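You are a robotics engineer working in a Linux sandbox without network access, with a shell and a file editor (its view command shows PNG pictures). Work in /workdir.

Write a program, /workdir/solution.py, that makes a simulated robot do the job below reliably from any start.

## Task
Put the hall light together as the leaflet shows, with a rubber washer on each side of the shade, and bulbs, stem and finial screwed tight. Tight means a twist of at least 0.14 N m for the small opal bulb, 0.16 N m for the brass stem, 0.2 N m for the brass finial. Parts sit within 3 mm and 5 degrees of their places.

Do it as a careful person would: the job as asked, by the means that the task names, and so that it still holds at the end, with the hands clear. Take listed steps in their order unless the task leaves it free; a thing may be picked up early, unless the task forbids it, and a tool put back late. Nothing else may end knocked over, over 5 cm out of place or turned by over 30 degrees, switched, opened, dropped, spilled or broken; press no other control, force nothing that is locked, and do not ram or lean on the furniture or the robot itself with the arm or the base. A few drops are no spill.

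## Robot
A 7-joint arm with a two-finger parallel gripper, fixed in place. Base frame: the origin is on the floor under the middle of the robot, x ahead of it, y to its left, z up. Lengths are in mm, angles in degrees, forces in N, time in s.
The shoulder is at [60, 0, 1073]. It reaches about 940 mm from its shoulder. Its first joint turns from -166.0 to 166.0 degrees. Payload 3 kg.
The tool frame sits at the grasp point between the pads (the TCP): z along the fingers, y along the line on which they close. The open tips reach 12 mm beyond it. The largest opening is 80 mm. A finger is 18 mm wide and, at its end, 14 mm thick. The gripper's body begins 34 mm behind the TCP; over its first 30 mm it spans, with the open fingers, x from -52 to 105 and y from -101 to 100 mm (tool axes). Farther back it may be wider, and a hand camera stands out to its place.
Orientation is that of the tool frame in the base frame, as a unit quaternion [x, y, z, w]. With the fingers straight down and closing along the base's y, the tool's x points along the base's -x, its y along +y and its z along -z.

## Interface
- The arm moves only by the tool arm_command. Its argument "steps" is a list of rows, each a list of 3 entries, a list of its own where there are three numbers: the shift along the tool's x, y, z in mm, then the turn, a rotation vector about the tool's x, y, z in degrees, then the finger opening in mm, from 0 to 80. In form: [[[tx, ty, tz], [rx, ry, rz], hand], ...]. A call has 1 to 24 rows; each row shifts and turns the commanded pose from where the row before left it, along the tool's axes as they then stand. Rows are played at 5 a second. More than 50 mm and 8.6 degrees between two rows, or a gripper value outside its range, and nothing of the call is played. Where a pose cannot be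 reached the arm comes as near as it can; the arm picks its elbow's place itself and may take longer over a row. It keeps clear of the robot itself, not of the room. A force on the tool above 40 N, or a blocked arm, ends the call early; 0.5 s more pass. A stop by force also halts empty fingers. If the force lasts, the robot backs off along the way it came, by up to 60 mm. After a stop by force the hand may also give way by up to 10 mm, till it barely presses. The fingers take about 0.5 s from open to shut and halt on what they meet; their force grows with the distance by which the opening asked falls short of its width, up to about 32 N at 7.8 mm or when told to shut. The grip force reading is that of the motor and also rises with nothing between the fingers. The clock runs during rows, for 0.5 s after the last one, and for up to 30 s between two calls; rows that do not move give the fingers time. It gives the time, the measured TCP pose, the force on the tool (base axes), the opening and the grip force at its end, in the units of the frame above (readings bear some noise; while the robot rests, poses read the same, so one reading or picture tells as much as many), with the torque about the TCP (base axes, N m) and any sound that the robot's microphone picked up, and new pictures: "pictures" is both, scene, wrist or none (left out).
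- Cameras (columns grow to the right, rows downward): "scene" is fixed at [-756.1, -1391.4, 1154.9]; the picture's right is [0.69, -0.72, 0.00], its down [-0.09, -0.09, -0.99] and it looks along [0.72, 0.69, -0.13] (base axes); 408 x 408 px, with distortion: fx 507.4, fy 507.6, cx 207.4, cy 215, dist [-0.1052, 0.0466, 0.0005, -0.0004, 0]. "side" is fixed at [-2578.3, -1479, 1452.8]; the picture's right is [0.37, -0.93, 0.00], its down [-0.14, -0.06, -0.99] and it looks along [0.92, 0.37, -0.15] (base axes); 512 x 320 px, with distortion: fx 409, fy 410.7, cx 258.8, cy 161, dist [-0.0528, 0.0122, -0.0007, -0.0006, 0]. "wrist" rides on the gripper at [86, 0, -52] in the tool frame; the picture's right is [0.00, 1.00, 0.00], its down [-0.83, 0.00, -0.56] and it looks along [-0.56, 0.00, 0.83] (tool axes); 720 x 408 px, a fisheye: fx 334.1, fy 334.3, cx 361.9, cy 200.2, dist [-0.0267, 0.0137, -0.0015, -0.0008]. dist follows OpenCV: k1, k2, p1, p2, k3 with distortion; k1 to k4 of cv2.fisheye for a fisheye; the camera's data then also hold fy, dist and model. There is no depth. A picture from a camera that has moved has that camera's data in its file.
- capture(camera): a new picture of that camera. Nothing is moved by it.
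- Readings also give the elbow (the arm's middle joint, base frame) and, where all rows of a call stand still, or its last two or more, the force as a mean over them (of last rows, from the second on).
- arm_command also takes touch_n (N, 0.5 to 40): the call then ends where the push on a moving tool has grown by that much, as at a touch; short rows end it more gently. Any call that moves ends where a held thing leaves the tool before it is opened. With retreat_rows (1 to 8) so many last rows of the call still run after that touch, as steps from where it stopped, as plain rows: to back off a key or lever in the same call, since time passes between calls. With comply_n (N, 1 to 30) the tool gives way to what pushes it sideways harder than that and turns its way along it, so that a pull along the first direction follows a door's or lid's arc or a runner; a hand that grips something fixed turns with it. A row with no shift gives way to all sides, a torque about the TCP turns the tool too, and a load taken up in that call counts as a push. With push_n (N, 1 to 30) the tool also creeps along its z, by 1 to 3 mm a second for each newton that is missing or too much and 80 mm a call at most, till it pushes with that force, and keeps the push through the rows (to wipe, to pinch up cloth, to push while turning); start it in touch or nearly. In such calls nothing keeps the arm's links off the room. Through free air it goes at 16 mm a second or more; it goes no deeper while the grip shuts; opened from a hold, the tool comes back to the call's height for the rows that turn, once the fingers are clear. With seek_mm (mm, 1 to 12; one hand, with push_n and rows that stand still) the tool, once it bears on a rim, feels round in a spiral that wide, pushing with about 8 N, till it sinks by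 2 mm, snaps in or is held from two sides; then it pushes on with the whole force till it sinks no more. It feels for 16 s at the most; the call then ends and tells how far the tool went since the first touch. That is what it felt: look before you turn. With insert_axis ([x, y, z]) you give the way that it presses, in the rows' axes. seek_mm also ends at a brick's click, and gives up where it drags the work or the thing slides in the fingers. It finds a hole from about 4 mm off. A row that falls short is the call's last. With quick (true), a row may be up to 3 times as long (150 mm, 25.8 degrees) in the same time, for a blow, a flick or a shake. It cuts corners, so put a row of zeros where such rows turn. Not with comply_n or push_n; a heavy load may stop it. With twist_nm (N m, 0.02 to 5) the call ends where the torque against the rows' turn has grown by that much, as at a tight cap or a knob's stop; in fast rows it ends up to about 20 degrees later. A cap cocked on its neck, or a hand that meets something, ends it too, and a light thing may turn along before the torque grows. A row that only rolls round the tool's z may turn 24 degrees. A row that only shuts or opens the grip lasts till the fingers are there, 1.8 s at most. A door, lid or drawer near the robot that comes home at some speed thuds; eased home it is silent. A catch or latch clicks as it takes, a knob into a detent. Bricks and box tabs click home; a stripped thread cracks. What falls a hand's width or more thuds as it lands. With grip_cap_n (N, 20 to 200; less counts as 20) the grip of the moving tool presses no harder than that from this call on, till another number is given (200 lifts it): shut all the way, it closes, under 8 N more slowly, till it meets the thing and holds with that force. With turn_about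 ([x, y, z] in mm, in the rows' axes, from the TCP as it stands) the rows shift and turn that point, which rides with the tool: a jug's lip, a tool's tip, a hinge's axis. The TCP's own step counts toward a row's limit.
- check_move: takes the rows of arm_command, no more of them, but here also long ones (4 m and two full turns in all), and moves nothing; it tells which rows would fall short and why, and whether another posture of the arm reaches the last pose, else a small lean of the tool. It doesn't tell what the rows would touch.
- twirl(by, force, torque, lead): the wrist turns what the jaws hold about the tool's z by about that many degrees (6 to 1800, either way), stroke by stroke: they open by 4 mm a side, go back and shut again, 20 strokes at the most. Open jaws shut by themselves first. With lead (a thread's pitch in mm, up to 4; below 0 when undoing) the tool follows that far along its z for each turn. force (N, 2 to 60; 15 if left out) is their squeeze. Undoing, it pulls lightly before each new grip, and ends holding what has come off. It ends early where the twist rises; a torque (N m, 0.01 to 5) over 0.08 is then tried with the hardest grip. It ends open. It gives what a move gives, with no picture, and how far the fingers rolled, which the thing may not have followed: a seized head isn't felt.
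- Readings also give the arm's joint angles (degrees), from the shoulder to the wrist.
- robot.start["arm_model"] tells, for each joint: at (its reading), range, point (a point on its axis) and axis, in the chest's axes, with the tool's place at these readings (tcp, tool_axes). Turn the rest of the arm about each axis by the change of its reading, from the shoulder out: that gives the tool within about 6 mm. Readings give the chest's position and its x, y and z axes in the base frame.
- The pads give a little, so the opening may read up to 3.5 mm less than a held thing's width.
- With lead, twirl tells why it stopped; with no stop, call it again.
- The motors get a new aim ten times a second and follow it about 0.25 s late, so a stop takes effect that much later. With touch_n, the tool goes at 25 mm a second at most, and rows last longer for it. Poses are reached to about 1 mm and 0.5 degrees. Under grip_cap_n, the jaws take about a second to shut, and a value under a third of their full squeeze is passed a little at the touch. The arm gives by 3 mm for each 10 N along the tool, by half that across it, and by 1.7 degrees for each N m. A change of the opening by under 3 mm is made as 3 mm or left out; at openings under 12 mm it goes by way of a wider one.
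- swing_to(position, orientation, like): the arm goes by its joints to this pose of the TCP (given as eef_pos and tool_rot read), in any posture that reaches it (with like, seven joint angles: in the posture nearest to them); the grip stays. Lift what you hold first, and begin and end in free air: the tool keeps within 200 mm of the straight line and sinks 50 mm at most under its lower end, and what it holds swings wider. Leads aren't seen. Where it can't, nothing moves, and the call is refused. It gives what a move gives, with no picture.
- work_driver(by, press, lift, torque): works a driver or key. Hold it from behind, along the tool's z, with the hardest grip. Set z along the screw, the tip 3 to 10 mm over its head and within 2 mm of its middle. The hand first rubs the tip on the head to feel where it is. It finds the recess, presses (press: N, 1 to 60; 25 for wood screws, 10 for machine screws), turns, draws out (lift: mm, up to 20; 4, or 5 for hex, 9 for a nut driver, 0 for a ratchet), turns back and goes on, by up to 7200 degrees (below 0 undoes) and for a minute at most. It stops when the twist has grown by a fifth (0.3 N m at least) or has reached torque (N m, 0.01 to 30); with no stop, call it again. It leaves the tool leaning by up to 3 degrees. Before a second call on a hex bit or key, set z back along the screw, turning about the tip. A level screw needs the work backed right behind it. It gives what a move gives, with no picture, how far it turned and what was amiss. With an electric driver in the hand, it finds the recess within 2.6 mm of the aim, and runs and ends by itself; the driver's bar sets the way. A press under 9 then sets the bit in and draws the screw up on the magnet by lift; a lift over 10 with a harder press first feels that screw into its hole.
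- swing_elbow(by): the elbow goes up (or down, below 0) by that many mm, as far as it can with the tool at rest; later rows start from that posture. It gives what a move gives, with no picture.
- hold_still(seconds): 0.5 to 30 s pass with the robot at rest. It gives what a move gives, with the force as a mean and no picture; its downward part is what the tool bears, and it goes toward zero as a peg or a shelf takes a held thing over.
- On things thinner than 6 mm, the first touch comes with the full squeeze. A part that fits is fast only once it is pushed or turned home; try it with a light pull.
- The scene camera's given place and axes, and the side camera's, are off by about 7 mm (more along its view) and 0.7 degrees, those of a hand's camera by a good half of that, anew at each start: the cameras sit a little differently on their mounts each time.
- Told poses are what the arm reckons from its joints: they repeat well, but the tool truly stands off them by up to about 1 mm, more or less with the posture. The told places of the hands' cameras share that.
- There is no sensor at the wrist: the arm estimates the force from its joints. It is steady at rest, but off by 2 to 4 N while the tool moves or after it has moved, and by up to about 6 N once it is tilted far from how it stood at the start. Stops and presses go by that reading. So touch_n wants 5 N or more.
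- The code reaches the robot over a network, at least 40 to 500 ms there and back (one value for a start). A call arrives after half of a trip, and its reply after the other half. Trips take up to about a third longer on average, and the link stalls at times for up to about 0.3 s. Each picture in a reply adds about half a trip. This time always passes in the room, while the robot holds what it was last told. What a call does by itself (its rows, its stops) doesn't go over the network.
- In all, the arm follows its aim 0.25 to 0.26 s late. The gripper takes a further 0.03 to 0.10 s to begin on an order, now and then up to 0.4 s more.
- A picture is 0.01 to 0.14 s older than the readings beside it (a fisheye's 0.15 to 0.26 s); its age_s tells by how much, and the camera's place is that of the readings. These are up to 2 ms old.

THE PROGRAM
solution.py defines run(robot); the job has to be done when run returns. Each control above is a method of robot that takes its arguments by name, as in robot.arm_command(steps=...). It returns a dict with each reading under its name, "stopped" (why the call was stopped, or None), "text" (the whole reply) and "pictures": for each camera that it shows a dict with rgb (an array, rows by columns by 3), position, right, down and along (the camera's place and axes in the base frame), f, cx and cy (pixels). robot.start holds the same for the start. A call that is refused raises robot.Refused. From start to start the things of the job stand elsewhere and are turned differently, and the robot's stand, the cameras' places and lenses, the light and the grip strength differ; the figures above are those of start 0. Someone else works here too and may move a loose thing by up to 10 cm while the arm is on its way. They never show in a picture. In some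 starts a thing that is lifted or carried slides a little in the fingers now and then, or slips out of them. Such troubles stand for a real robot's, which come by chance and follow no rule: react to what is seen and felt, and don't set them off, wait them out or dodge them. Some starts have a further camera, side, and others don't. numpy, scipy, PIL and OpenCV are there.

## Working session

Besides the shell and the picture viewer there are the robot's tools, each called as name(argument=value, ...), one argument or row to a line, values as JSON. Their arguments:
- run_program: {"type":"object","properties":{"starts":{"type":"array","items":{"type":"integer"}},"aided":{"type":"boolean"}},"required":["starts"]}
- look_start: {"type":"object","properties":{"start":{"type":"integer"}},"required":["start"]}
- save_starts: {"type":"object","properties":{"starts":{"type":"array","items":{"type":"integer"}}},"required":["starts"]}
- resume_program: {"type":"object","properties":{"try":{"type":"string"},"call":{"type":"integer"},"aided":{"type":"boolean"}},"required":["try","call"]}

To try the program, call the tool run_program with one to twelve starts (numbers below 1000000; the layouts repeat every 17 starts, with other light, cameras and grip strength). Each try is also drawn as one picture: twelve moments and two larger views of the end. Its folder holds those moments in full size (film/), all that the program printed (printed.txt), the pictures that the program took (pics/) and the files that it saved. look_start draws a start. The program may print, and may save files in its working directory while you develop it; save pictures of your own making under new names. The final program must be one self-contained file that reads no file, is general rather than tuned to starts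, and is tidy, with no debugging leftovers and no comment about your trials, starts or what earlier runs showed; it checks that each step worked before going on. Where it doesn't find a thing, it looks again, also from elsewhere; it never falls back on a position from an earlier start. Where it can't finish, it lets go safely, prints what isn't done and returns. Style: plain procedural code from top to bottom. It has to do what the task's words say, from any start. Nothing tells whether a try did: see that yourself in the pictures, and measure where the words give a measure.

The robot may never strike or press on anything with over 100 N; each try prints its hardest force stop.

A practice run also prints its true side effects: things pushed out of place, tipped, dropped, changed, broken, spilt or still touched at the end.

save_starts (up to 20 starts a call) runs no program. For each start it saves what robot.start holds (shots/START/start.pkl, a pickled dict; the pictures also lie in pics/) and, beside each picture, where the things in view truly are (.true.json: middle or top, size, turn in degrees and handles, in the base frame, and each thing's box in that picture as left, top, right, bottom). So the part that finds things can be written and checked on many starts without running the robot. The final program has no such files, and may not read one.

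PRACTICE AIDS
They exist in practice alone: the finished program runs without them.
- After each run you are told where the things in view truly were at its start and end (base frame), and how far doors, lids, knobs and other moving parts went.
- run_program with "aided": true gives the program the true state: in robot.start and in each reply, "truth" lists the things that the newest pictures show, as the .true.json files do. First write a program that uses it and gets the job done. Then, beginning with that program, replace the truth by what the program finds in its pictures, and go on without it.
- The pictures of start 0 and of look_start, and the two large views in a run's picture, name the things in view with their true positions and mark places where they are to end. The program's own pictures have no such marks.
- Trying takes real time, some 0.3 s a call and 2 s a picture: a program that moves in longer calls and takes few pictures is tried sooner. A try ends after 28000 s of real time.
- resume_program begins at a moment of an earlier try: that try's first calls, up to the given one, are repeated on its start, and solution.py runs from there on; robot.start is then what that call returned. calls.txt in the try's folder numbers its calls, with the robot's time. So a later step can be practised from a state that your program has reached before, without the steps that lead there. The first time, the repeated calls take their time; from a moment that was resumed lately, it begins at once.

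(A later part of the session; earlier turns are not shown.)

```bash
cd /workdir && cat src/10_base.py src/20_vision.py src/30_arm.py
```

```text
"""Assemble the hall light: bulbs, stem, washer, shade, washer, trim disc, finial.

All parts are bodies of revolution. A pose is a pair (foot, axis): the middle of the end that
finally points down, and the unit vector from there along the part. Lengths are in mm.
"""
from types import SimpleNamespace

import cv2
import numpy as np
from scipy.linalg import block_diag
from scipy.spatial.transform import Rotation

UP = np.array([0.0, 0.0, 1.0])

# colour: its class in pictures. likeness: how well pictures must match it to count as fitted. wobble: by how many
# degrees pictures may misjudge its axis. middle: the height of the middle of its bulk. rests: the slopes of its
# axis at rest. profile: its outline as (radius, height) from the foot.
PARTS = {
    "shade": dict(colour="white", likeness=0.45, wobble=3, middle=55, rests=(90,), profile=[
        (0, 0), (94.7, 0), (94.7, 48), (80, 54), (80, 90), (54, 95), (54, 103), (26, 106), (26, 118), (0, 118)]),
    "bulb": dict(colour="white", likeness=0.13, wobble=5, middle=56, rests=(13, 90), profile=[
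        (0, 0), (5, 0), (12.3, 4.5), (12.3, 20), (13.2, 21), (14.4, 27), (17.3, 34), (20.8, 42), (23, 49),
        (23.5, 56), (22.2, 64), (17.6, 72), (9.3, 77.8), (0, 79.8)]),
    "stem": dict(colour="brass", likeness=0.15, wobble=3, middle=102, rests=(6, 90), profile=[
        (0, 0), (3.8, 0), (4.9, 1.2), (4.9, 96), (14.8, 96), (14.8, 108), (4.9, 108), (4.9, 140.5), (3.5, 142),
        (0, 142)]),
    "disc": dict(colour="brass", likeness=0.35, wobble=10, middle=3.5, rests=(90,), profile=[
        (0, 0), (21.8, 0), (21.8, 7), (15, 9.7), (6, 11), (0, 11)]),
    "finial": dict(colour="brass", likeness=0.23, wobble=8, middle=6, rests=(90, -21), profile=[
        (0, 0), (13.3, 0), (13.3, 12), (9, 15.5), (5, 18), (5, 21), (7.3, 25), (4.8, 29.5), (0, 32)]),
    "washer": dict(colour="black", likeness=0.25, wobble=10, middle=2, rests=(90,), profile=[
        (0, 0), (15.9, 0), (15.9, 4), (0, 4)]),
    "pan": dict(colour="brass", middle=10, profile=[
        (0, 0), (114.3, 0), (115.6, 3), (115.6, 7.5), (112, 14), (104, 22.7), (0, 22.7)]),
}

# Ways to grip each part, the best first: at which height, how wide it is there, how far the fingers open
# for it, how far beyond the TCP it may be held, how far from square the fingers may close on it, and
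# whether that grip is good for fitting the part or only for moving it. On rubber the fingers shut only part
# of the way, so that it stays round.
GRIPS = {
    "shade": [dict(height=112, width=52, gape=66, depths=(7,), skew=0, fits=True)],
    "bulb": [dict(height=56, width=47, gape=58, depths=(1, 6), skew=15, fits=True),
             dict(height=56, width=47, gape=80, depths=(1, 9), skew=48, fits=False)],
    "stem": [dict(height=102, width=30, gape=41, depths=(3, 6, 9), skew=0, fits=True),
             dict(height=126, width=10, gape=24, depths=(4, 8), skew=0, fits=True),
             dict(height=72, width=10, gape=24, depths=(5, 9), skew=0, fits=False),
             dict(height=45, width=10, gape=24, depths=(5, 9), skew=0, fits=False)],
    "disc": [dict(height=3.5, width=44, gape=55, depths=(6, 8, 10), skew=0, fits=True)],
    "finial": [dict(height=6, width=27, gape=38, depths=(4, 7.5, 10), skew=0, fits=True)],
    "washer": [dict(height=2, width=32, gape=43, depths=(7, 9, 10.8), skew=0, fits=True, shut=27)],
}

# The leaflet's steps. seat: where the foot ends, in the pan's frame. Heights of the foot over the seat: looks, where
# the held part is looked at; mouth, where it meets its hole or the stem; stand, where it is let go. For screwed
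# parts, thread is the pitch, the torque that counts as tight (N m) and the TCP's height over the foot while turning.
STEPS = [
    dict(name="left bulb", kind="bulb", seat=(0, 45, 13.5), looks=(52,), mouth=34, stand=24.5,
         thread=(3.6, 0.14, 56)),
    dict(name="right bulb", kind="bulb", seat=(0, -45, 13.5), looks=(52,), mouth=34, stand=24.5,
         thread=(3.6, 0.14, 56)),
    dict(name="stem", kind="stem", seat=(0, 0, 10), looks=(100, 40), mouth=22, stand=14, thread=(1.0, 0.16, 111)),
    dict(name="lower washer", kind="washer", seat=(0, 0, 118), looks=(170,), mouth=152, stand=118, thread=None),
    dict(name="shade", kind="shade", seat=(0, 0, 8), looks=(166,), mouth=38, stand=8, thread=None),
    dict(name="upper washer", kind="washer", seat=(0, 0, 126), looks=(170,), mouth=152, stand=126, thread=None),
    dict(name="trim disc", kind="disc", seat=(0, 0, 130), looks=(170,), mouth=152, stand=130, thread=None),
    dict(name="finial", kind="finial", seat=(0, 0, 141), looks=(170,), mouth=152, stand=146, thread=(1.0, 0.2, 14)),
]
SHADE_HOLE = 114
ATTEMPTS = 8

# The holes of the first three steps in the pan's frame: the middle of the mouth and its radius.
HOLES = [(np.array([0.0, 45.0, 34.0]), 13.2), (np.array([0.0, -45.0, 34.0]), 13.2), (np.array([0.0, 0.0, 22.0]), 5.1)]
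LABEL = np.array([-55.0, 0.0, 4.0])

# The board in the frame that the pan has at first: x away from the robot, y to the left.
BOARD_SPAN = ((-200, 140), (-420, 420))
BOARD_THICKNESS = 12

# Upright cylinders as (x, y, radius, height): the board's rings, tube and pegs, and what stands in the pan.
BOARD_POSTS = [(-130, 190, 21, 16), (-130, 275, 21, 16), (70, 185, 12, 35), (70, 275, 12, 8), (70, 275, 4, 26),
               (-30, 190, 8, 8), (-30, 190, 4, 20), (-30, 260, 8, 8), (-30, 260, 4, 20)]
PAN_POSTS = [(0, 0, 116, 12), (0, 0, 110, 23), (0, 0, 99, 5), (0, 45, 19, 34), (0, -45, 19, 34), (0, 0, 10, 22)]

# The hand camera in the tool frame; the columns are its right, down and viewing directions.
CAMERA_AT = np.array([86.5, 0.0, -52.0])
CAMERA_AXES = np.array([[0, -0.8268, -0.5625], [1, 0, 0], [0, -0.5625, 0.8268]])

# Boxes around the hand as (x, y, z) spans in the tool frame; the fingers' y counts from the pad's face.
HAND_BOXES = [((-24, 24), (-104, 104), (-60, -32)), ((-33, 33), (-104, 104), (-105, -60)),
              ((-54, -28), (-19, 19), (-84, -40)), ((25, 85), (-14, 14), (-102, -66)),
              ((76, 106), (-17, 17), (-88, -44)), ((106, 121), (-17, 17), (-88, -54)),
              ((-60, 60), (-60, 60), (-260, -105))]
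FINGER_BOXES = [((-9, 9), (0, 14), (-8, 12)), ((-10, 10), (2, 22), (-18, -8)), ((-11, 11), (8, 32), (-40, -18))]

job = SimpleNamespace(aim=(np.zeros(3), np.eye(3)), hand=80.0, mount=np.zeros(6), heights=None,
                      fitted=[], loose=[], held=None, failed=[], decoys=[], turned=0.0)


# ---------------------------------------------------------------- geometry

def unit(v):
    v = np.asarray(v, float)
    return v / (np.linalg.norm(v, axis=-1, keepdims=True) + 1e-12)


def turn(rotvec):
    return Rotation.from_rotvec(rotvec, degrees=True).as_matrix()


def heading(azimuth, elevation=0.0):
    a, e = np.broadcast_arrays(np.radians(azimuth), np.radians(elevation))
    return np.stack([np.cos(a) * np.cos(e), np.sin(a) * np.cos(e), np.sin(e)], -1)


def azimuth_of(v):
    return np.degrees(np.arctan2(v[..., 1], v[..., 0]))


def angle_between(a, b):
    return np.degrees(np.arccos(np.clip(np.sum(unit(a) * unit(b), -1), -1, 1)))


def turn_onto(a, b):
    """The least rotation that takes direction a to direction b."""
    return turn(unit(np.cross(a, b)) * angle_between(a, b)[..., None])


def frame(z, x):
    """Axes with the given z, and with x as near to the given one as can be."""
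    z = unit(z)
    x = unit(x - z * (z @ x))
    return np.column_stack([x, np.cross(z, x), z])


def frame_about(axis):
    return frame(axis, np.eye(3)[np.argmin(np.abs(axis))])


def radius_at(kind, height):
    r, h = np.array(PARTS[kind]["profile"], float).T
    return np.interp(height, h + 1e-4 * np.arange(len(h)), r, left=-1, right=-1)


def surface(kind, pose, step):
    """Points on a part, ring by ring, at most about one step apart."""
    foot, axis = pose
    profile = np.array(PARTS[kind]["profile"], float)
    rings = np.vstack([np.linspace(a, b, int(np.linalg.norm(b - a) / step) + 1, endpoint=False)
                       for a, b in zip(profile, profile[1:])] + [profile[-1]])
    count = max(16, int(2 * np.pi * profile[:, 0].max() / step))
    circle = heading(np.arange(count) * 360 / count) @ frame_about(axis).T
    return foot + rings[:, 1, None, None] * axis + rings[:, 0, None, None] * circle


def middle_of(kind, pose):
    return pose[0] + PARTS[kind]["middle"] * pose[1]


def in_tool(hand, pose):
    return (pose[0] - hand[0]) @ hand[1], pose[1] @ hand[1]


def in_room(hand, local):
    return hand[0] + hand[1] @ local[0], hand[1] @ local[1]


def on_pan(spot):
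    return job.pan + turn(job.pan_yaw * UP) @ spot


def placed(step, height):
    """The pose of a step's part over its seat, with the foot at this height."""
    return on_pan([*step["seat"][:2], height]), UP


def fitted_parts():
    return [(step["kind"], (on_pan(step["seat"]), UP)) for step in job.fitted]


def resting(kind, floor, axis):
    """The pose with this axis that touches a level floor and has its middle over the given spot."""
    foot = floor - PARTS[kind]["middle"] * axis * [1, 1, 0]
    r, h = np.array(PARTS[kind]["profile"], float).T
    return foot - UP * np.min(h * axis[2] - r * np.hypot(*axis[:2])), axis


# ---------------------------------------------------------------- pictures

def aim_view(view, mount):
    """Put the camera where it really is: its told place plus the error of its mount."""
    view["eye"] = view["told_eye"] + view["told_axes"] @ mount[:3]
    view["axes"] = view["told_axes"] @ turn(mount[3:])


def project(view, points):
    q = (points - view["eye"]) @ view["axes"]
    r = np.hypot(q[..., 0], q[..., 1]) + 1e-9
    t = np.minimum(np.arctan2(r, q[..., 2]), 1.45)
    k = view["dist"]
    scale = t * (1 + t ** 2 * (k[0] + t ** 2 * (k[1] + t ** 2 * (k[2] + t ** 2 * k[3])))) / r
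    return np.stack([view["cx"] + view["f"] * scale * q[..., 0], view["cy"] + view["fy"] * scale * q[..., 1]], -1)


def sample(image, pixels):
    flat = pixels.reshape(-1, 2).astype(np.float32)
    padded = np.concatenate([flat, np.zeros((-len(flat) % 512, 2), np.float32)]).reshape(-1, 512, 2)
    values = cv2.remap(image, padded, None, cv2.INTER_LINEAR).reshape((-1,) + image.shape[2:])
    return values[:len(flat)].reshape(pixels.shape[:-1] + image.shape[2:])


def box_corners(x, y, z):
    return np.array([(a, b, c) for a in x for b in y for c in z], float)


def clear_mask(view, opening):
    """1 where the picture shows the room rather than the hand or the lens's dark rim."""
    mask = np.zeros(view["rgb"].shape[:2], np.uint8)
    cv2.circle(mask, (int(view["cx"]), int(view["cy"])), int(1.05 * view["f"]), 1, -1)
    mask[:2] = mask[-2:] = 0
    for side in (-1, 1):
        def box(x, y, z):
            return box_corners(x, side * (opening / 2 + np.array(y)), z)
        pad = box((-10, 10), (-1, 15), (-10, 13))
        link = np.vstack([box((-10, 10), (2, 15), (-8,)), box((-12, 12), (8, 31), (-25, -40))])
        body = box_corners((-20, 25), (side * 20, side * 100), (-33, -40))
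        for solid in (pad, link, body):
            pixels = project(view, view["tcp"] + solid @ view["rot"].T)
            cv2.fillConvexPoly(mask, cv2.convexHull(pixels.astype(np.int32)), 0)
    return mask.astype(np.float32)


def make_view(picture, tcp, rot, opening):
    view = {key: picture[key] for key in ("f", "fy", "cx", "cy", "dist")}
    axes = np.column_stack([picture[key] for key in ("right", "down", "along")])
    view.update(told_eye=np.array(picture["position"], float), told_axes=Rotation.from_matrix(axes).as_matrix(),
                tcp=tcp, rot=rot, rgb=cv2.GaussianBlur(picture["rgb"].astype(np.float32), (0, 0), 0.6))
    aim_view(view, job.mount)
    view["clear"] = view["free"] = clear_mask(view, opening)
    view["things"] = fitted_parts() + ([(job.held.kind, in_room((tcp, rot), job.held.local))] if job.held else [])
    classify(view)
    return view


def ramp(x, zero, one):
    return np.clip((x - zero) / (one - zero), 0, 1).astype(np.float32)


def classify(view):
    """Sort pixels by warmth (yellow over blue), which shadows hardly change."""
    red, green, blue = np.moveaxis(view["rgb"] + 4, 2, 0)
    warmth = np.log((red + green) / 2 / blue)
    light = (red + green + blue) / 3
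    clear = view["clear"] > 0
    woody = clear & (warmth > 0.22) & (warmth < 0.65) & (light > 70)
    bluish = clear & (warmth > -0.55) & (warmth < -0.15) & (light > 60)
    wood = np.median(warmth[woody]) if woody.sum() > 3000 else 0.4
    bench = np.median(warmth[bluish]) if bluish.sum() > 3000 else wood - 0.68
    level = np.median(light[woody]) if woody.sum() > 3000 else 160
    grey = wood - 0.5 * (wood - bench)
    neutral = ramp(warmth, wood - 0.08, grey + 0.08) * ramp(warmth, bench + 0.08, grey - 0.14)
    view["white"] = neutral * ramp(light, 0.3 * level, 0.5 * level)
    view["black"] = ramp(warmth, wood - 0.08, grey + 0.05) * ramp(light, 0.6 * level, 0.45 * level)
    view["brass"] = ramp(warmth, wood + 0.15, wood + 0.45)
    view["warm"] = ramp(warmth, grey + 0.05, wood)
    view["dark"] = (1.5 * np.log(255 / light)).astype(np.float32)


# ---------------------------------------------------------------- fitting outlines to pictures

def outline(kind, pose, view):
    """Points on a part's outline as the view sees it, with their outward normals."""
    foot, axis = pose
    profile = np.array(PARTS[kind]["profile"], float)
    axes = frame(axis, view["eye"] - foot + 1e-6)
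    eye = (view["eye"] - foot) @ axes
    gap = max(0.6, 2.5 * np.linalg.norm(eye) / view["f"])
    sides = np.diff(profile, axis=0)
    facing = unit(sides[:, ::-1] * [1, -1])
    points, normals = [], []

    def around(radial, axial, phi):
        return np.column_stack(np.broadcast_arrays(radial * np.cos(phi), radial * np.sin(phi), axial))

    for i, ((r, h), (nr, nh)) in enumerate(zip(profile, facing)):
        lean = nr * r + nh * (h - eye[2])
        if abs(lean) < abs(nr) * eye[0]:
            count = max(1, int(np.linalg.norm(sides[i]) / gap))
            along = profile[i] + np.outer((np.arange(count) + 0.5) / count, sides[i])
            for phi in np.arccos(lean / (nr * eye[0])) * np.array([[1.0], [-1.0]]):
                points.append(around(along[:, 0], along[:, 1], phi))
                normals.append(np.repeat(around(nr, nh, phi), count, 0))
        if i:
            phi = np.arange(0, 2 * np.pi, gap / r)
            ring, one, two = around(r, h, phi), around(*facing[i - 1], phi), around(nr, nh, phi)
            a, b = np.sum(one * (ring - eye), 1), np.sum(two * (ring - eye), 1)
            points.append(ring[a * b < 0])
            normals.append(unit(np.abs(b)[:, None] * one + np.abs(a)[:, None] * two)[a * b < 0])
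    points, normals = np.vstack(points), np.vstack(normals)
    reach = np.linspace(-1, 1, 90)[:, None, None] * min(profile[-1, 1] + 2 * profile[:, 0].max(), 130)
    rays = points + 0.4 * normals + reach * unit(points - eye)
    outer = ~(np.hypot(rays[..., 0], rays[..., 1]) < radius_at(kind, rays[..., 2])).any(0)
    return foot + points[outer] @ axes.T, normals[outer] @ axes.T


def rim(centre, radius, view, axis=UP):
    """Points on a circle, with the normals that point outward in the picture."""
    axes = frame_about(axis)
    radial = heading(np.arange(0, 360, 7.5)) @ axes.T
    points = centre + radius * radial
    normals = unit(np.cross(np.cross(axis, radial), points - view["eye"]))
    return points, normals * np.sign(np.sum(normals * radial, 1))[:, None]


def hidden(view, points, kind):
    """Which points lie behind fitted or held parts of other kinds."""
    behind = np.zeros(len(points), bool)
    rays = points + np.linspace(0.004, 0.9, 120)[:, None, None] * (view["eye"] - points)
    for other, (foot, axis) in view["things"]:
        if other != kind:
            local = (rays - foot) @ frame_about(axis)
            behind |= (np.hypot(local[..., 0], local[..., 1]) < radius_at(other, local[..., 2])).any(0)
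    return behind


def find_edges(view, points, normals, colour, reach, any_edge=0.0):
    """Search along the normals for where the colour ends: (spots, weights, in view, mm per pixel).

    any_edge (0 to 1) lets an edge count that has the same colour class on both sides.
    """
    size = np.linalg.norm(points - view["eye"], axis=1) / view["f"]
    steps = np.arange(-reach - 2, reach + 2.1, 0.5)
    pixels = project(view, points[:, None] + normals[:, None] * (size[:, None] * steps)[..., None])
    share, rgb, clear = (sample(view[key], pixels) for key in (colour, "rgb", "clear"))
    slope = np.linalg.norm(rgb[:, 3:-5] - rgb[:, 5:-3], axis=2)
    drop = np.maximum(share[:, :-8] - share[:, 8:], any_edge * ramp(slope, 2, 8))
    drop *= clear[:, :-8] * clear[:, 8:] > 0.9
    steps = steps[4:-4]
    score = drop * slope * np.exp(-0.5 * (steps / reach) ** 2)
    rows, best = np.arange(len(points)), np.clip(score.argmax(1), 1, len(steps) - 2)
    a, b, c = (score[rows, best + k] for k in (-1, 0, 1))
    shift = steps[best] + 0.25 * np.clip((c - a) / np.maximum(2 * b - a - c, 1e-6), -1, 1)
    weights = ramp(drop[rows, best], 0.1, 0.5) * (b >= np.maximum(a, c))
    return points + normals * (size * shift)[:, None], weights, clear[:, clear.shape[1] // 2] > 0.9, size


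def fit_part(kind, pose, views, slack=8 * np.eye(3), lean=20.0, reaches=(10, 7, 5, 3, 2.5, 2), any_edge=0.0,
             pivot=None):
    """Move a pose until the part's outline lies on the pictures' edges.

    The columns of slack (mm) and lean (degrees) say how far the given pose may be off at the height pivot,
    or else at the part's middle. Returns the pose and the share of the outline in view that found an edge.
    """
    pivot = pivot or PARTS[kind]["middle"]
    middle0, axis0 = pose[0] + pivot * pose[1], pose[1]
    middle, axis, quality = middle0, axis0, 0.0
    stiffness = 3 * np.linalg.inv(block_diag(slack @ slack.T, lean ** 2, lean ** 2, 0.15 ** 2))
    for reach in reaches:
        across = frame_about(axis)[:, :2]
        rows, misses, weights, seen = [], [], [], 0
        for view in views:
            points, normals = outline(kind, (middle - pivot * axis, axis), view)
            spots, weight, visible, size = find_edges(view, points, normals, PARTS[kind]["colour"], reach, any_edge)
            visible &= ~hidden(view, points, kind)
            lever = np.radians(np.cross(points - middle, normals) @ across)
            rows.append(np.column_stack([normals / size[:, None], lever / size[:, None], np.ones(len(size))]))
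            misses.append(np.sum((spots - points) * normals, 1) / size)
            weights.append(weight * visible)
            seen += visible.sum()
        rows, misses, weights = np.vstack(rows), np.concatenate(misses), np.concatenate(weights)
        if seen < 20:
            return pose, 0.0
        back = np.concatenate([middle0 - middle, np.degrees(np.cross(axis, axis0) @ across), [0]])
        step = np.zeros(6)
        for _ in range(6):
            trust = weights / (1 + ((misses - rows @ step) / (0.35 * reach)) ** 2) ** 2
            step = np.linalg.solve((rows.T * trust) @ rows + stiffness, (rows.T * trust) @ misses + stiffness @ back)
        middle, axis = middle + step[:3], turn(across @ step[3:5]) @ axis
        quality = np.sum(weights * (np.abs(misses - rows @ step) < 1.3)) / seen
    return (middle - pivot * axis, axis), quality


# ---------------------------------------------------------------- the arm

SHOULDER = np.array([60.0, 0.0, 1073.0])
FINGERS_DOWN = np.diag([-1.0, 1.0, -1.0])


def tool_axes(lean, yaw):
    """Fingers down, turned by yaw about the vertical, then tipped by the level rotation vector lean."""
    return turn(lean) @ turn(np.multiply.outer(yaw, UP)) @ FINGERS_DOWN


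def lean_and_yaw(tcp, rot):
    """The inverse of tool_axes, with the yaw on the branch that the last joint can reach."""
    lean = unit(np.cross(-UP, rot[..., 2])) * angle_between(-UP, rot[..., 2])[..., None]
    yaw = azimuth_of(-(turn(-lean) @ rot)[..., 0])
    outward = azimuth_of(tcp - SHOULDER)
    return lean, outward + (yaw - outward + 135) % 360 - 135


def upright(tcp, roll):
    """Fingers down, with the camera rolled by that much from the robot's side of the hand."""
    return tool_axes(np.zeros(3), azimuth_of(tcp - SHOULDER) + roll)


def path_through(poses, mm=40.0, degrees=7.5):
    """The poses one row apart that lead from the first given pose through the others."""
    path = []
    for (tcp0, rot0), (tcp1, rot1) in zip(poses, poses[1:]):
        (lean0, yaw0), (lean1, yaw1) = lean_and_yaw(tcp0, rot0), lean_and_yaw(tcp1, rot1)
        swing = np.hypot(np.linalg.norm(lean1 - lean0), yaw1 - yaw0)
        count = int(np.ceil(max(np.linalg.norm(tcp1 - tcp0) / mm, swing / degrees, 1e-3)))
        for s in np.arange(1, count + 1) / count:
            path.append((tcp0 + s * (tcp1 - tcp0), tool_axes(lean0 + s * (lean1 - lean0), yaw0 + s * (yaw1 - yaw0))))
    return path


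def rows_for(start, path):
    rows = []
    for (tcp0, rot0), (tcp1, rot1) in zip([start] + path, path):
        spin = Rotation.from_matrix(rot0.T @ rot1).as_rotvec(degrees=True)
        rows.append([((tcp1 - tcp0) @ rot0).tolist(), spin.tolist(), float(job.hand)])
    return rows


def read(reply, stopped=False):
    """Keep a reply's readings, and let them draw job.aim, the estimate of the commanded pose, after them."""
    job.reply, job.opening = reply, reply["opening"]
    job.tcp = np.array(reply["eef_pos"], float)
    job.rot = Rotation.from_quat(reply["tool_rot"]).as_matrix()
    gap, spin = job.tcp - job.aim[0], Rotation.from_matrix(job.rot @ job.aim[1].T).as_rotvec(degrees=True)
    stopped = stopped or reply["stopped"] or np.linalg.norm(gap) > 8
    job.aim = (job.aim[0] + gap * (1 if stopped else 0.3), turn(spin * (1 if spin @ spin > 4 else 0.3)) @ job.aim[1])
    return not stopped


def move(*poses, mm=40.0, degrees=7.5, rest=0, **options):
    """Go through the poses, then stand for so many rows. Returns False where it was stopped or fell short."""
    path = path_through([job.aim, *poses], mm, degrees)
    path += (path or [job.aim])[-1:] * rest
    while path:
        batch, path = path[:24], path[24:]
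        rows = rows_for(job.aim, batch)
        job.aim = batch[-1]
        if not read(job.robot.arm_command(steps=rows, **options)):
            return False
    return True


def shift(offset, **options):
    return move((job.aim[0] + offset, job.aim[1]), **options)


def fingers(opening, **options):
    job.hand = min(opening, 80.0)
    move(rest=2, **options)


def look():
    """A picture from the hand camera; the arm must have come to rest."""
    reply = job.robot.capture(camera="wrist")
    return make_view(reply["pictures"]["wrist"], job.tcp, job.rot, job.opening)


def forward(joints):
    """Tool poses for rows of joint angles, with the joints' axes and a point on each."""
    model = job.robot.start["arm_model"]
    rot = np.tile(np.eye(3), (len(joints), 1, 1))
    origin = np.tile(np.array(job.robot.start["chest position"], float), (len(joints), 1))
    axes, points = [], []
    for i in range(7):
        axis, point = unit(model["axis"][i]), np.array(model["point"][i])
        spin, angle = np.cross(np.eye(3), axis), np.radians(joints[:, i, None, None] - model["at"][i])
        axes.append(rot @ axis)
        points.append(origin + rot @ point)
        rot = rot @ (np.eye(3) + np.sin(angle) * spin + (1 - np.cos(angle)) * (spin @ spin))
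        origin = points[-1] - rot @ point
    tool = Rotation.from_matrix(np.array(model["tool_axes"]).T).as_matrix()
    return origin + rot @ np.array(model["tcp"]), rot @ tool, np.stack(axes, 1), np.stack(points, 1)


def postures(poses):
    """Elbow-up joint angles for tool poses, and by how many mm each falls short."""
    tcp, rot = (np.array(column) for column in zip(*poses))
    joints = np.tile([0.0, 25.0, 0.0, 110.0, 0.0, 45.0, 0.0], (len(poses), 1))
    joints[:, 0] = azimuth_of(tcp - SHOULDER)
    joints[:, 6] = joints[:, 0] - lean_and_yaw(tcp, rot)[1]
    for _ in range(24):
        at, facing, axes, points = forward(joints)
        error = np.hstack([tcp - at, 100 * np.cross(facing, rot, axis=1).sum(2)])
        rates = np.concatenate([np.cross(axes, at[:, None] - points), 200 * axes], 2)
        rates[:, 2] = 0
        normal = rates @ rates.transpose(0, 2, 1) + 100 * np.eye(7)
        step = np.degrees(np.linalg.solve(normal, rates @ error[..., None])[..., 0])
        joints += step / np.maximum(1, np.abs(step).max(1, keepdims=True) / 20)
        joints[:, 3] = np.maximum(joints[:, 3], 27)
    return joints, np.linalg.norm(error, axis=1)


def strain(poses):
    """For each tool pose, 0 where the arm takes it with ease, 10 and more where it should not try."""
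    joints, short = postures(poses)
    elbow, twist, bend, roll = joints[:, 3:].T
    excess = np.array([(45 - elbow) / 10, (elbow - 160) / 4, (np.abs(twist) - 70) / 14, (14 - bend) / 6,
                       (roll - 70) / 10, (-175 - roll) / 8, (short - 1) / 0.5])
    return np.minimum(np.sum(np.maximum(excess, 0) ** 2, 0), 100)


def raise_elbow():
    """Twirling and long moves wind the elbow aside; lift the hand into free air and swing the elbow back up."""
    if abs(job.reply["joint angles"][2]) > 30:
        shift(70 * UP)
        tcp, rot = job.aim
        try:
            read(job.robot.swing_to(position=tcp.tolist(), orientation=Rotation.from_matrix(rot).as_quat().tolist(),
                                    like=postures([job.aim])[0][0].tolist()))
        except job.robot.Refused:
            read(job.robot.swing_elbow(by=100))
```

```bash
cd /workdir && cat src/40_pan.py src/50_parts.py
```

```text
# ---------------------------------------------------------------- finding the pan and the board

# Where the pan is looked at from, as (the hand's roll, its pitch, its height).
PAN_STATIONS = ((90, 35, 160), (170, 0, 150), (170, 30, 170), (110, 0, 125), (30, 0, 125), (-55, 0, 125),
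                (-40, 30, 160))


def top_views(views, points, colours):
    """For each colour class, how much of it the views agree on at these points of a level grid."""
    totals, weights = np.zeros((len(colours),) + points.shape[:-1], np.float32), 1e-4
    for view in views:
        pixels = project(view, points)
        ray = view["eye"] - points
        weight = sample(view["free"], pixels) * (300 * ray[..., 2] / np.sum(ray * ray, -1)) ** 2
        totals += [weight * sample(view[colour], pixels) for colour in colours]
        weights = weights + weight
    return (totals / weights).astype(np.float32)


def level_grid(x, y, z=0.0):
    return np.stack(np.broadcast_arrays(*np.meshgrid(x, y, indexing="ij"), z), -1).astype(np.float32)


def matching(image, pattern):
    return cv2.filter2D(image, -1, pattern.astype(np.float32), borderType=cv2.BORDER_CONSTANT)


def spot_pan(views, heights):
    """The best place for a brass ring of the pan's size, and how well it fits."""
    radius = np.linalg.norm(level_grid(np.arange(-144, 145, 4), np.arange(-144, 145, 4)), axis=2)
    ring, outside, inside, plate = (mask / mask.sum() for mask in (
        abs(radius - 107) < 7, abs(radius - 131) < 9, abs(radius - 81) < 11, radius < 90))
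    best, place = 0.0, None
    for height in heights:
        grid = level_grid(np.arange(-200, 1050, 4), np.arange(-950, 950, 4), height + 12)
        brass, white = top_views(views, grid, ("brass", "white"))
        score = matching(brass, ring - outside - inside) * ramp(matching(white, plate), 0, 0.4)
        if score.max() > best:
            best, place = score.max(), grid[np.unravel_index(score.argmax(), score.shape)] - 12 * UP
    return place, best


def spot_sockets(views, centre):
    """The turn of the pan that puts its sockets on dark spots and its label on a yellow one."""
    yaws = np.arange(0.0, 360.0, 2.0)
    patch = level_grid([-5, 0, 5], [-5, 0, 5]).reshape(-1, 3)

    def seen(colour, spot):
        points = centre + (spot + patch) @ turn(np.outer(yaws, UP)).transpose(0, 2, 1)
        return top_views(views, points, (colour,))[0].mean(1)

    sockets = sum(seen("dark", spot) for spot, _ in HOLES[len(job.fitted):2])
    return yaws[np.argmax(sockets + seen("brass", LABEL))]


def pan_lines(view, centre, axes, done):
    """The edges that tell where the pan is after so many steps.

    Each is (points, normals, colour, worth, kind, the spot in the pan's frame that they go round).
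    """
    points, normals = outline("pan", (centre, UP), view)
    lines = [(points[::4], normals[::4], "brass", 0.15, "pan", UP)]
    for spot, radius in HOLES[done:]:
        lines.append((*rim(centre + axes @ spot, radius, view), "dark", radius / 13, "pan", spot))
    for step in STEPS[:done]:
        if step["kind"] in ("stem", "disc"):
            points, normals = outline(step["kind"], (centre + step["seat"], UP), view)
            high = points[:, 2] > centre[2] + 100
            lines.append((points[high], normals[high], "brass", 1.0, step["kind"], UP))
    return lines


def fit_pan(views, centre, yaw, done, slack, reaches=(10, 7, 5, 3, 2, 2)):
    """Fit the pan's edges. slack says how far its centre, its turn and, if given, the camera's mount may be off.

    Returns the centre, the turn, the mount and the share of the edges in view that were found.
    """
    start = np.concatenate([centre, [yaw], job.mount])
    slack = np.append(slack, [1e-3] * (10 - len(slack)))
    state, quality = start, 0.0

    def misses(state):
        rows = []
        for view, spot, around, pixels, normals, _ in edges:
            aim_view(view, state[4:])
            rows.append(np.sum((project(view, state[:3] + turn(state[3] * UP) @ spot + around) - pixels) * normals, 1))
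        return np.concatenate(rows)

    for reach in reaches:
        axes, edges, seen = turn(state[3] * UP), [], 0
        for view in views:
            aim_view(view, state[4:])
            for points, normals, colour, worth, kind, spot in pan_lines(view, state[:3], axes, done):
                if len(points):
                    spots, weights, visible, _ = find_edges(view, points, normals, colour, reach)
                    worth = worth * (visible & ~hidden(view, points, kind))
                    across = unit(project(view, points + normals) - project(view, points))
                    around = points - state[:3] - axes @ spot
                    edges.append((view, spot, around, project(view, spots), across, worth * weights))
                    seen += worth.sum()
        weights = np.concatenate([edge[-1] for edge in edges])
        for _ in range(4):
            now = misses(state)
            rates = np.column_stack([(misses(state + 0.01 * step) - now) / 0.01 for step in np.eye(10)])
            trust = weights / (1 + (now / (0.4 * reach)) ** 2) ** 2
            state = state - np.linalg.solve((rates.T * trust) @ rates + np.diag(3 / slack ** 2),
                                            (rates.T * trust) @ now + 3 * (state - start) / slack ** 2)
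        quality = (np.sum(weights * (np.abs(misses(state)) < 1.3)) + 4) / (seen + 4)
    return state[:3], state[3], state[4:], quality


def track_pan(views, done, slack):
    """Follow small shifts of the pan. Returns False where it isn't near its last place."""
    centre, yaw, _, quality = fit_pan(views, job.pan, job.pan_yaw, done, (slack, slack, 0.05, slack))
    if quality > 0.35:
        job.pan, job.pan_yaw = centre, yaw
    return quality > 0.35


def watching(target, rot, height):
    """The pose with these tool axes, this high over the target, that has it in the middle of the picture."""
    tcp, ray = target - rot @ CAMERA_AT, rot @ CAMERA_AXES[:, 2]
    return tcp + ray * (target[2] + height - tcp[2]) / ray[2], rot


def travel(goal):
    for _ in range(2):
        if move(*([goal] if job.heights is None else plan_route(goal)), rest=2):
            return
        if job.reply["stopped"]:
            raise RuntimeError(f"the arm was stopped on its way ({job.reply['stopped']})")
    raise RuntimeError("the arm falls short of a pose")


def look_from(pose):
    travel(pose)
    return look()


def glimpse_pan(views):
    """Roughly where the pan is; the arm looks around until the pictures show it well."""
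    heights = SHOULDER[2] - np.arange(220, 441, 20)
    centre, score = spot_pan(views, heights)
    for azimuth in (20, -25, -65, 60):
        if score < 0.55:
            tcp = SHOULDER + 400 * heading(azimuth)
            views = views + [look_from((tcp, upright(tcp, 0)))]
            centre, score = spot_pan(views, heights)
    if score < 0.3:
        raise RuntimeError("the pan is nowhere to be seen")
    return centre


def find_pan():
    """Find the pan, and learn from several sides of it how the camera really sits on the hand."""
    first = make_view(job.robot.start["pictures"]["wrist"], job.tcp, job.rot, job.opening)
    for views, rolls in (([first], (0, 70)), ([], (30, 100)), ([], (-30, 40))):
        centre = glimpse_pan(views)
        views = [look_from(watching(centre, upright(centre, roll), 250)) for roll in rolls]
        centre, score = spot_pan(views, centre[2] + np.arange(-40, 41, 8))
        if score < 0.3:
            continue
        centre, yaw, _, _ = fit_pan(views, centre, spot_sockets(views, centre), 0, (30, 30, 0.05, 20), (10, 7, 5))
        poses = [watching(centre, upright(centre, roll) @ turn([0, pitch, 0]), height)
                 for roll, pitch, height in PAN_STATIONS]
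        views += [look_from(pose) for pose, cost in zip(poses, strain(poses)) if cost < 3]
        slack, reaches = (30, 30, 20, 20, 4, 4, 8, 0.5, 0.5, 0.5), (28, 20, 14, 10, 7, 5, 3, 2, 2)
        centre, yaw, mount, quality = fit_pan(views, centre, yaw, 0, slack, reaches)
        if quality > 0.7:
            job.pan, job.pan_yaw, job.mount = centre, yaw, mount
            job.board, job.board_axes = centre, turn(yaw * UP)
            return
    raise RuntimeError("the pan's sockets can't be made out")


def overview(stations=((-250, -200, 0), (-250, 110, 0), (-250, 300, 20), (-40, 130, 90), (-40, -110, 90))):
    """Pictures from high above; a station is the camera's place on the board and the way that it faces."""
    raise_elbow()
    views, job.hand = [], 80.0
    for a, b, facing in stations:
        yaw = azimuth_of(job.board_axes[:, 0]) + facing
        out = job.board + job.board_axes @ [a, b, 0] + CAMERA_AT[0] * heading(yaw) - SHOULDER
        tcp = SHOULDER + heading(azimuth_of(out)) * np.clip(np.hypot(*out[:2]), 330, 700) + (out[2] + 270) * UP
        views.append(look_from((tcp, tool_axes(np.zeros(3), yaw))))
    return views


def find_pan_again():
    views = overview()
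    centre, score = spot_pan(views, [job.pan[2]])
    if score < 0.3:
        raise RuntimeError("the pan is nowhere to be seen")
    yaw = spot_sockets(views, centre) if len(job.fitted) < 2 else job.pan_yaw
    job.pan, job.pan_yaw, _, _ = fit_pan(views, centre, yaw, len(job.fitted), (30, 30, 0.05, 5))


# ---------------------------------------------------------------- finding the loose parts

def silhouette(view, kind, pose):
    mask = np.zeros(view["clear"].shape, np.uint8)
    rings = np.round(project(view, surface(kind, pose, 12)) * 4).astype(np.int32)
    for one, two in zip(rings, rings[1:]):
        cv2.fillConvexPoly(mask, cv2.convexHull(np.vstack([one, two])), 1, shift=2)
    return mask


def explain(views, things):
    """Take the pixels of known things out of the search for others."""
    for view in views:
        for kind, pose in things:
            view["free"] = view["free"] * (1 - cv2.dilate(silhouette(view, kind, pose), np.ones((5, 5))))


def prepare(views, things):
    """Ready views for a search. Beside the board there is no wood, so any warm colour may be brass there."""
    edge = box_points(np.array([*BOARD_SPAN, (-BOARD_THICKNESS, 0)]) + [-4, 4], 20)
    for view in views:
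        beside = np.ones(view["clear"].shape, np.uint8)
        pixels = project(view, job.board + edge @ job.board_axes.T)
        cv2.fillConvexPoly(beside, cv2.convexHull(pixels.astype(np.int32)), 0)
        view["brass"], view["free"] = np.maximum(view["brass"], beside * view["warm"]), view["clear"]
    explain(views, things)


def evidence(kind, pose, views):
    """How much more of the part's colour there is inside its silhouettes than just around them."""
    sums = np.zeros((2, 3))
    for view in views:
        mask = silhouette(view, kind, pose)
        inside = cv2.erode(mask, np.ones((3, 3))) > 0
        around = cv2.dilate(mask, np.ones((11, 11))) > cv2.dilate(mask, np.ones((3, 3)))
        for row, region in zip(sums, (inside, around)):
            free = view["free"][region]
            row += [np.sum(free * view[PARTS[kind]["colour"]][region]), free.sum(), view["clear"][region].sum()]
    inside, around = sums[:, 0] / (sums[:, 1] + 20)
    return (inside - 0.6 * around) * ramp(sums[0, 1] / (sums[0, 2] + 1), 0.15, 0.5)


def on_board(points):
    return (points - job.board) @ job.board_axes


def floor_under(points):
    """The height of the board, or of the bench beside it."""
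    a, b, _ = np.moveaxis(on_board(points), -1, 0)
    beside = (a < BOARD_SPAN[0][0]) | (a > BOARD_SPAN[0][1]) | (abs(b) > BOARD_SPAN[1][1])
    return job.board[2] - BOARD_THICKNESS * beside


def rating(kind, fit, views):
    """How well a fitted pose is borne out by the pictures, and by having something to rest on."""
    points = surface(kind, fit[0], 6)
    gap = np.min(points[..., 2] - floor_under(points))
    excess = max(-gap - 2, gap - (10 if kind in ("washer", "disc") else 4), 0)
    return fit[1] * evidence(kind, fit[0], views) * (0.5 + 0.5 * np.exp(-(excess / 5) ** 2))


def seeds(kind, views, count, near=None, step=2.5):
    """Rough poses at which the views show something of this part's colour and shape."""
    if near is None:
        flat = level_grid(np.arange(-330, 260, step), np.arange(-560, 600, step))
        allowed = flat[..., 0] > BOARD_SPAN[0][0] - (0 if kind == "shade" else 70)
    else:
        flat = level_grid(*[np.arange(-200, 200, step)] * 2)
        allowed = np.linalg.norm(flat, axis=2) < 45
        flat = flat + on_board(near) * [1, 1, 0]
    grid = job.board + flat @ job.board_axes.T
    # A patch of colour too large for a brass part is something else, and its folds and shadows deceive.
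    clutter = cv2.blur(top_views(views, grid, ("brass",))[0], (28, 28)) > 0.55
    allowed &= cv2.dilate(np.uint8(clutter), np.ones((45, 45))) == 0
    poses, scores, maps = [], [], {}
    for slope in PARTS[kind]["rests"]:
        for azimuth in (0,) if slope == 90 else range(0, 360, 9 if kind == "stem" else 30):
            pose = resting(kind, np.zeros(3), heading(azimuth, slope))
            points = surface(kind, pose, 2).reshape(-1, 3)
            half = int(np.abs(points[:, :2]).max() / step) + 7
            mask = np.zeros((2 * half + 1, 2 * half + 1), np.uint8)
            mask[tuple(np.round(points[:, :2] / step + half).astype(int).T)] = 1
            band = cv2.dilate(mask, np.ones((9, 9))) - cv2.dilate(mask, np.ones((3, 3)))
            for floor in (-12, -2, 8):
                height = round((floor + middle_of(kind, pose)[2]) / 2) * 2
                if height not in maps:
                    maps[height] = top_views(views, grid + height * UP, (PARTS[kind]["colour"],))[0]
                score = matching(maps[height], mask / mask.sum() - band / band.sum()) * allowed
                peaks = (score >= cv2.dilate(score, np.ones((15, 15)))) & (score > max(0.12, 0.4 * score.max()))
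                axis = job.board_axes @ heading(azimuth, slope)
                poses += [(spot + floor * UP, axis) for spot in grid[peaks]]
                scores += list(score[peaks])
    chosen, size = [], 0.6 * PARTS[kind]["profile"][-1][1] + 20
    for spot, axis in (poses[i] for i in np.argsort(scores)[::-1]):
        others = [other for place, other in chosen if np.linalg.norm(place - spot) < size]
        if len(chosen) < count and len(others) < 5 and all(angle_between(axis, other) > 55 for other in others):
            chosen.append((spot, axis))
    return [resting(kind, *seed) for seed in chosen]


def find_parts(kind, views, wanted, guess=None, least=0.25):
    """Up to so many loose parts of one kind, the surest first; with a guessed pose, only around that."""
    lies = len(PARTS[kind]["rests"]) > 1
    reaches = (20, 14, 9, 6, 4, 2) if kind == "shade" else (8, 6, 4, 3, 2)
    if guess is None:
        starts = seeds(kind, views, wanted * (12 if lies else 4))
    else:
        starts, reaches = [guess] + seeds(kind, views, 5, middle_of(kind, guess)), (12,) + reaches
    fits = [fit_part(kind, start, views, lean=12 if lies else 3, reaches=reaches) for start in starts]
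    found = []
    for _ in range(wanted):
        scores = np.array([rating(kind, fit, views) for fit in fits])
        doubts = [sum(np.linalg.norm(middle_of(kind, fit[0]) - spot) < 30 for spot in job.decoys) for fit in fits]
        if np.any(scores > least):
            found.append(fits.pop(np.argmax(scores * (scores > least) * 0.5 ** np.array(doubts)))[0])
            explain(views, [(kind, found[-1])])
    return found
```

```bash
cd /workdir && cat src/60_plan.py
```

```text
# ---------------------------------------------------------------- planning

MAP_CORNER, MAP_STEP = np.array([-420.0, -720.0]), 2.0
MARGINS, MARGIN_COSTS = (2, 5, 9, 16), np.array([100, 3, 1.2, 0.5])


def map_obstacles(also=()):
    """Heights of all that stands on the bench, grown sideways by each of the margins."""
    flat = level_grid(np.arange(MAP_CORNER[0], 580, MAP_STEP), np.arange(MAP_CORNER[1], 720, MAP_STEP))
    grid = job.board + flat @ job.board_axes.T
    height = floor_under(grid) - job.board[2]
    leaflet = np.minimum(1.7 * (flat[..., 0] - BOARD_SPAN[0][1]), 270)
    height = np.where((leaflet > 0) & (abs(flat[..., 1]) < 310), leaflet, height)
    for x, y, radius, top in BOARD_POSTS:
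        height = np.where(np.hypot(flat[..., 0] - x, flat[..., 1] - y) < radius, top, height)
    for x, y, radius, top in PAN_POSTS:
        height = np.where(np.linalg.norm((grid - on_pan([x, y, 0]))[..., :2], axis=2) < radius, top, height)
    for kind, pose in job.loose + fitted_parts() + list(also):
        points = on_board(surface(kind, pose, 1.3).reshape(-1, 3))
        cells = np.clip(np.round((points[:, :2] - MAP_CORNER) / MAP_STEP), 0, np.array(height.shape) - 1)
        np.maximum.at(height, tuple(cells.astype(int).T), points[:, 2])
    radius = np.linalg.norm(level_grid(*[np.arange(-8, 9) * MAP_STEP] * 2), axis=2)
    job.heights = np.dstack([cv2.dilate(height.astype(np.float32), np.uint8(radius <= margin)) for margin in MARGINS])


def box_points(box, step):
    spans = [np.linspace(low, high, int((high - low) / step) + 2) for low, high in box]
    points = np.stack(np.meshgrid(*spans), -1).reshape(-1, 3)
    return points[(points[..., None] == np.array(box)).any((1, 2))]


def hand_points(opening):
    finger = np.vstack([box_points(box, 5) for box in FINGER_BOXES]) + [0, opening / 2, 0]
    body = [box_points(box, 14 if box[2][1] > -100 else 30) for box in HAND_BOXES]
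    return np.vstack([finger, finger * [1, -1, 1], *body])


def headroom(poses, points):
    """For each tool pose and each margin, the least height of these tool points over the obstacles."""
    rooms = []
    for first in range(0, len(poses), 300):
        tcp, rot = (np.array(column) for column in zip(*poses[first:first + 300]))
        local = np.float32(points) @ np.float32(job.board_axes.T @ rot).transpose(0, 2, 1)
        local += on_board(tcp)[:, None]
        cells = np.clip((local[..., :2] - MAP_CORNER) / MAP_STEP + 0.5, 0, np.array(job.heights.shape[:2]) - 1)
        rooms.append(np.min(local[..., 2:] - job.heights[tuple(np.moveaxis(cells.astype(int), 2, 0))], axis=1))
    return np.vstack(rooms)


def awkwardness(poses, opening):
    """What speaks against coming down from above to these poses: the arm's strain and the lack of room."""
    cost = np.maximum(strain(poses), strain([(tcp + 60 * UP, rot) for tcp, rot in poses]))
    easy = np.flatnonzero(cost < 12)
    if len(easy):
        cost[easy] += (headroom([poses[i] for i in easy], hand_points(opening)) < 0.6) @ MARGIN_COSTS
    cost[cost >= 12] += 20
    return cost


def pinched(points, opening):
    """Whether any of each row of tool points lies inside the hand or the fingers."""
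    x, y, z = np.moveaxis(points, -1, 0)
    boxes = HAND_BOXES + [(a, np.add(b, opening / 2 + 2.5), c) for a, b, c in FINGER_BOXES]
    return np.any([(a[0] < x) & (x < a[1]) & (b[0] < abs(y)) & (abs(y) < b[1]) & (c[0] < z) & (z < c[1])
                   for a, b, c in boxes], axis=(0, 2))


def grasps(kind, pose, grip):
    """Tool poses that take the part in this grip, with what each costs by itself."""
    axis, centre = pose[1], pose[0] + grip["height"] * pose[1]
    banks = (0,) if axis[2] > 0.9 else (-20, -10, 0, 10, 20)
    yaw, pitch, bank = (a.ravel() for a in np.meshgrid(np.arange(0, 360, 10.0), np.arange(-45, 51, 5.0), banks))
    rot = tool_axes(np.zeros(3), yaw) @ turn(np.outer(pitch, [0, 1, 0])) @ turn(np.outer(bank, [1, 0, 0]))
    skew = 90 - angle_between(rot[..., 1], axis)
    rot = turn(unit(np.cross(axis, rot[..., 1])) * np.clip(skew, -5, 5)[:, None]) @ rot
    skew = np.maximum(np.abs(skew) - 5, 0)
    cost = 0.05 * skew + 0.05 * np.abs(bank) + (pitch / 45) ** 2
    keep = skew <= (grip["skew"] if axis[2] < 0.9 else 0)
    rot, cost = rot[keep], cost[keep]
    solid = np.float32(surface(kind, pose, 10 if kind == "shade" else 4).reshape(-1, 3) - centre) @ np.float32(rot)
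    poses, costs = [], []
    for rank, depth in enumerate(grip["depths"]):
        keep = ~pinched(solid + np.float32(depth * UP), grip["gape"] if grip["skew"] else grip["width"])
        poses += [(centre - depth * axes[:, 2], axes) for axes in rot[keep]]
        costs += list(0.4 * rank + cost[keep])
    return poses, np.array(costs)


def attitudes(local, slope, step=10):
    """Tool axes, all the way round the vertical, that give the held part's axis this slope."""
    axis = FINGERS_DOWN @ local[1]
    tip = turn_onto(axis, heading(azimuth_of(axis), slope))
    return turn(np.outer(np.arange(0, 360, step), UP)) @ tip @ FINGERS_DOWN


def tilt_of(rot):
    return angle_between(rot[:, 2], -UP)


def laying_slopes(kind):
    """The slopes at which a part may be let go, with their costs. A finial topples onto its foot."""
    return {90: 0, 70: 0.4, 55: 1, 45: 2.5, -21: 9} if kind == "finial" else {PARTS[kind]["rests"][0]: 0}


def plan_seating(step, local, gape):
    """The best tool axes with which to bring the held part to its place, and their cost."""
    foot = placed(step, max(step["mouth"] - 8, step["stand"]))[0]
    poses = [(foot - rot @ local[0], rot) for rot in attitudes(local, 90)]
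    cost = awkwardness(poses, gape) + (tilt_of(poses[0][1]) / 50) ** 3
    cost = cost + 0.1 * np.minimum(np.roll(cost, 1) + np.roll(cost, -1), 10)
    return poses[cost.argmin()][1], cost.min()


def plan_grasp(step, pose):
    """The tool pose and the grip for picking a part up, and whether it can go to its place like that."""
    kind, options = step["kind"], []
    for rank, grip in enumerate(GRIPS[kind]):
        hands, costs = grasps(kind, pose, grip)
        if hands and rank * 1.5 < min((option[0] for option in options), default=99) + 2:
            costs += awkwardness(hands, grip["gape"]) + rank * 1.5
            for tcp, rot in job.failed:
                costs += [2 * (np.linalg.norm(tcp - at) < 30 and np.trace(rot.T @ axes) > 2.8) for at, axes in hands]
            options += [(cost, hand, grip) for cost, hand in zip(costs, hands) if cost < 20]
    if not options:
        raise RuntimeError(f"there is no way to grip the {kind} where it is")
    best, plan, seating = np.inf, None, {}
    for cost, hand, grip in sorted(options, key=lambda option: option[0]):
        if cost > best:
            break
        local = in_tool(hand, pose)
        key = (grip["height"], grip["fits"], *np.round(local[1] * 14))
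        if key not in seating:
            laying = min(extra + (tilt_of(attitudes(local, slope, 360)[0]) / 30) ** 2
                         for slope, extra in laying_slopes(kind).items())
            seating[key] = (plan_seating(step, local, grip["gape"])[1] if grip["fits"] else np.inf, laying + 6)
        if cost + min(seating[key]) < best:
            best, plan = cost + min(seating[key]), (hand, grip, seating[key][0] <= seating[key][1])
    return plan


def plan_laying(kind, local, gape):
    """A tool pose that lays the held part on a free spot, from where it is easy to take again."""
    spots = level_grid(np.arange(-160, 101, 26), np.arange(-360, 361, 30)).reshape(-1, 3)
    spots = job.board + spots @ job.board_axes.T
    solid = surface(kind, local, 10).reshape(-1, 3)
    hands, retakes, costs = [], [], []
    for slope, extra in laying_slopes(kind).items():
        for rot in attitudes(local, slope, 20):
            axis = rot @ local[1]
            offset = resting(kind, np.zeros(3), axis)[0] - rot @ local[0]
            poses = [(spot + offset, rot) for spot in spots]
            outline_of = (spots + offset)[:, None] + 1.2 * solid @ rot.T
            free = np.all(floor_under(outline_of) == job.board[2], axis=1) & (headroom(poses, solid)[:, -1] > -1)
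            for tcp in (spots + offset)[free]:
                middle = middle_of(kind, in_room((tcp, rot), local))
                lying = frame(heading(azimuth_of(-axis), -52), -axis * [1, 1, 0])
                hands.append((tcp + 4 * UP, rot))
                retakes.append((middle + 7 * UP, upright(middle, 45) if slope >= 45 else lying))
                costs.append(extra + np.linalg.norm(middle - job.tcp) / 600 + abs(on_board(middle)[0] + 60) / 200)
    if not hands:
        raise RuntimeError(f"there is no free spot for the {kind}")
    costs = costs + awkwardness(hands, gape) + np.minimum(awkwardness(retakes, GRIPS[kind][0]["gape"]), 12)
    tcp, rot = hands[costs.argmin()]
    return tcp - 4 * UP, rot


def plan_views(target, count):
    """Tool poses that show a spot from near by and from different sides."""
    poses = [watching(target, upright(target, roll) @ turn([0, pitch, 0]), height)
             for roll in range(-60, 171, 23) for pitch in (-15, 0, 20, 35) for height in (70, 100, 140, 190)]
    sights = np.array([tcp + rot @ CAMERA_AT - target for tcp, rot in poses])
    cost = strain(poses) + np.maximum(20 - headroom(poses, hand_points(80))[:, -1], 0)
    cost += np.linalg.norm(sights, axis=1) / 80 + [tilt_of(rot) / 60 for _, rot in poses]
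    cost += [Rotation.from_matrix(job.rot.T @ rot).magnitude() / 8 for _, rot in poses]
    chosen = []
    for _ in range(count):
        chosen.append(cost.argmin())
        cost += 4 * ramp(angle_between(sights, sights[chosen[-1]]), 50, 10)
    return [poses[i] for i in chosen]


def plan_route(goal):
    """The lowest way to the goal that goes up, over everything in between, and down again."""
    points = np.vstack([hand_points(job.opening), hand_points(max(job.opening, job.hand))])
    if job.held:
        points = np.vstack([points, surface(job.held.kind, job.held.local, 8).reshape(-1, 3)])
    best, route = np.inf, None
    for lift in range(30, 351, 20):
        ends = [(np.append(tcp[:2], max(tcp[2], job.board[2] + lift)), rot) for tcp, rot in (job.aim, goal)]
        level = tool_axes(np.zeros(3), np.mean([lean_and_yaw(*end)[1] for end in ends]))
        for extra, way in enumerate((ends, [ends[0], ((ends[0][0] + ends[1][0]) / 2, level), ends[1]])):
            path = path_through(way, 10, 4)
            short = np.maximum(14 - headroom(path, points)[:-1, -1], 0).max(initial=0)
            cost = short + 0.5 * extra + lift / 100 + 0.3 * strain(path).max()
            if cost < best:
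                best, route = cost, way
        if best < lift / 100 + 0.2:
            break
    return route + [goal]
```

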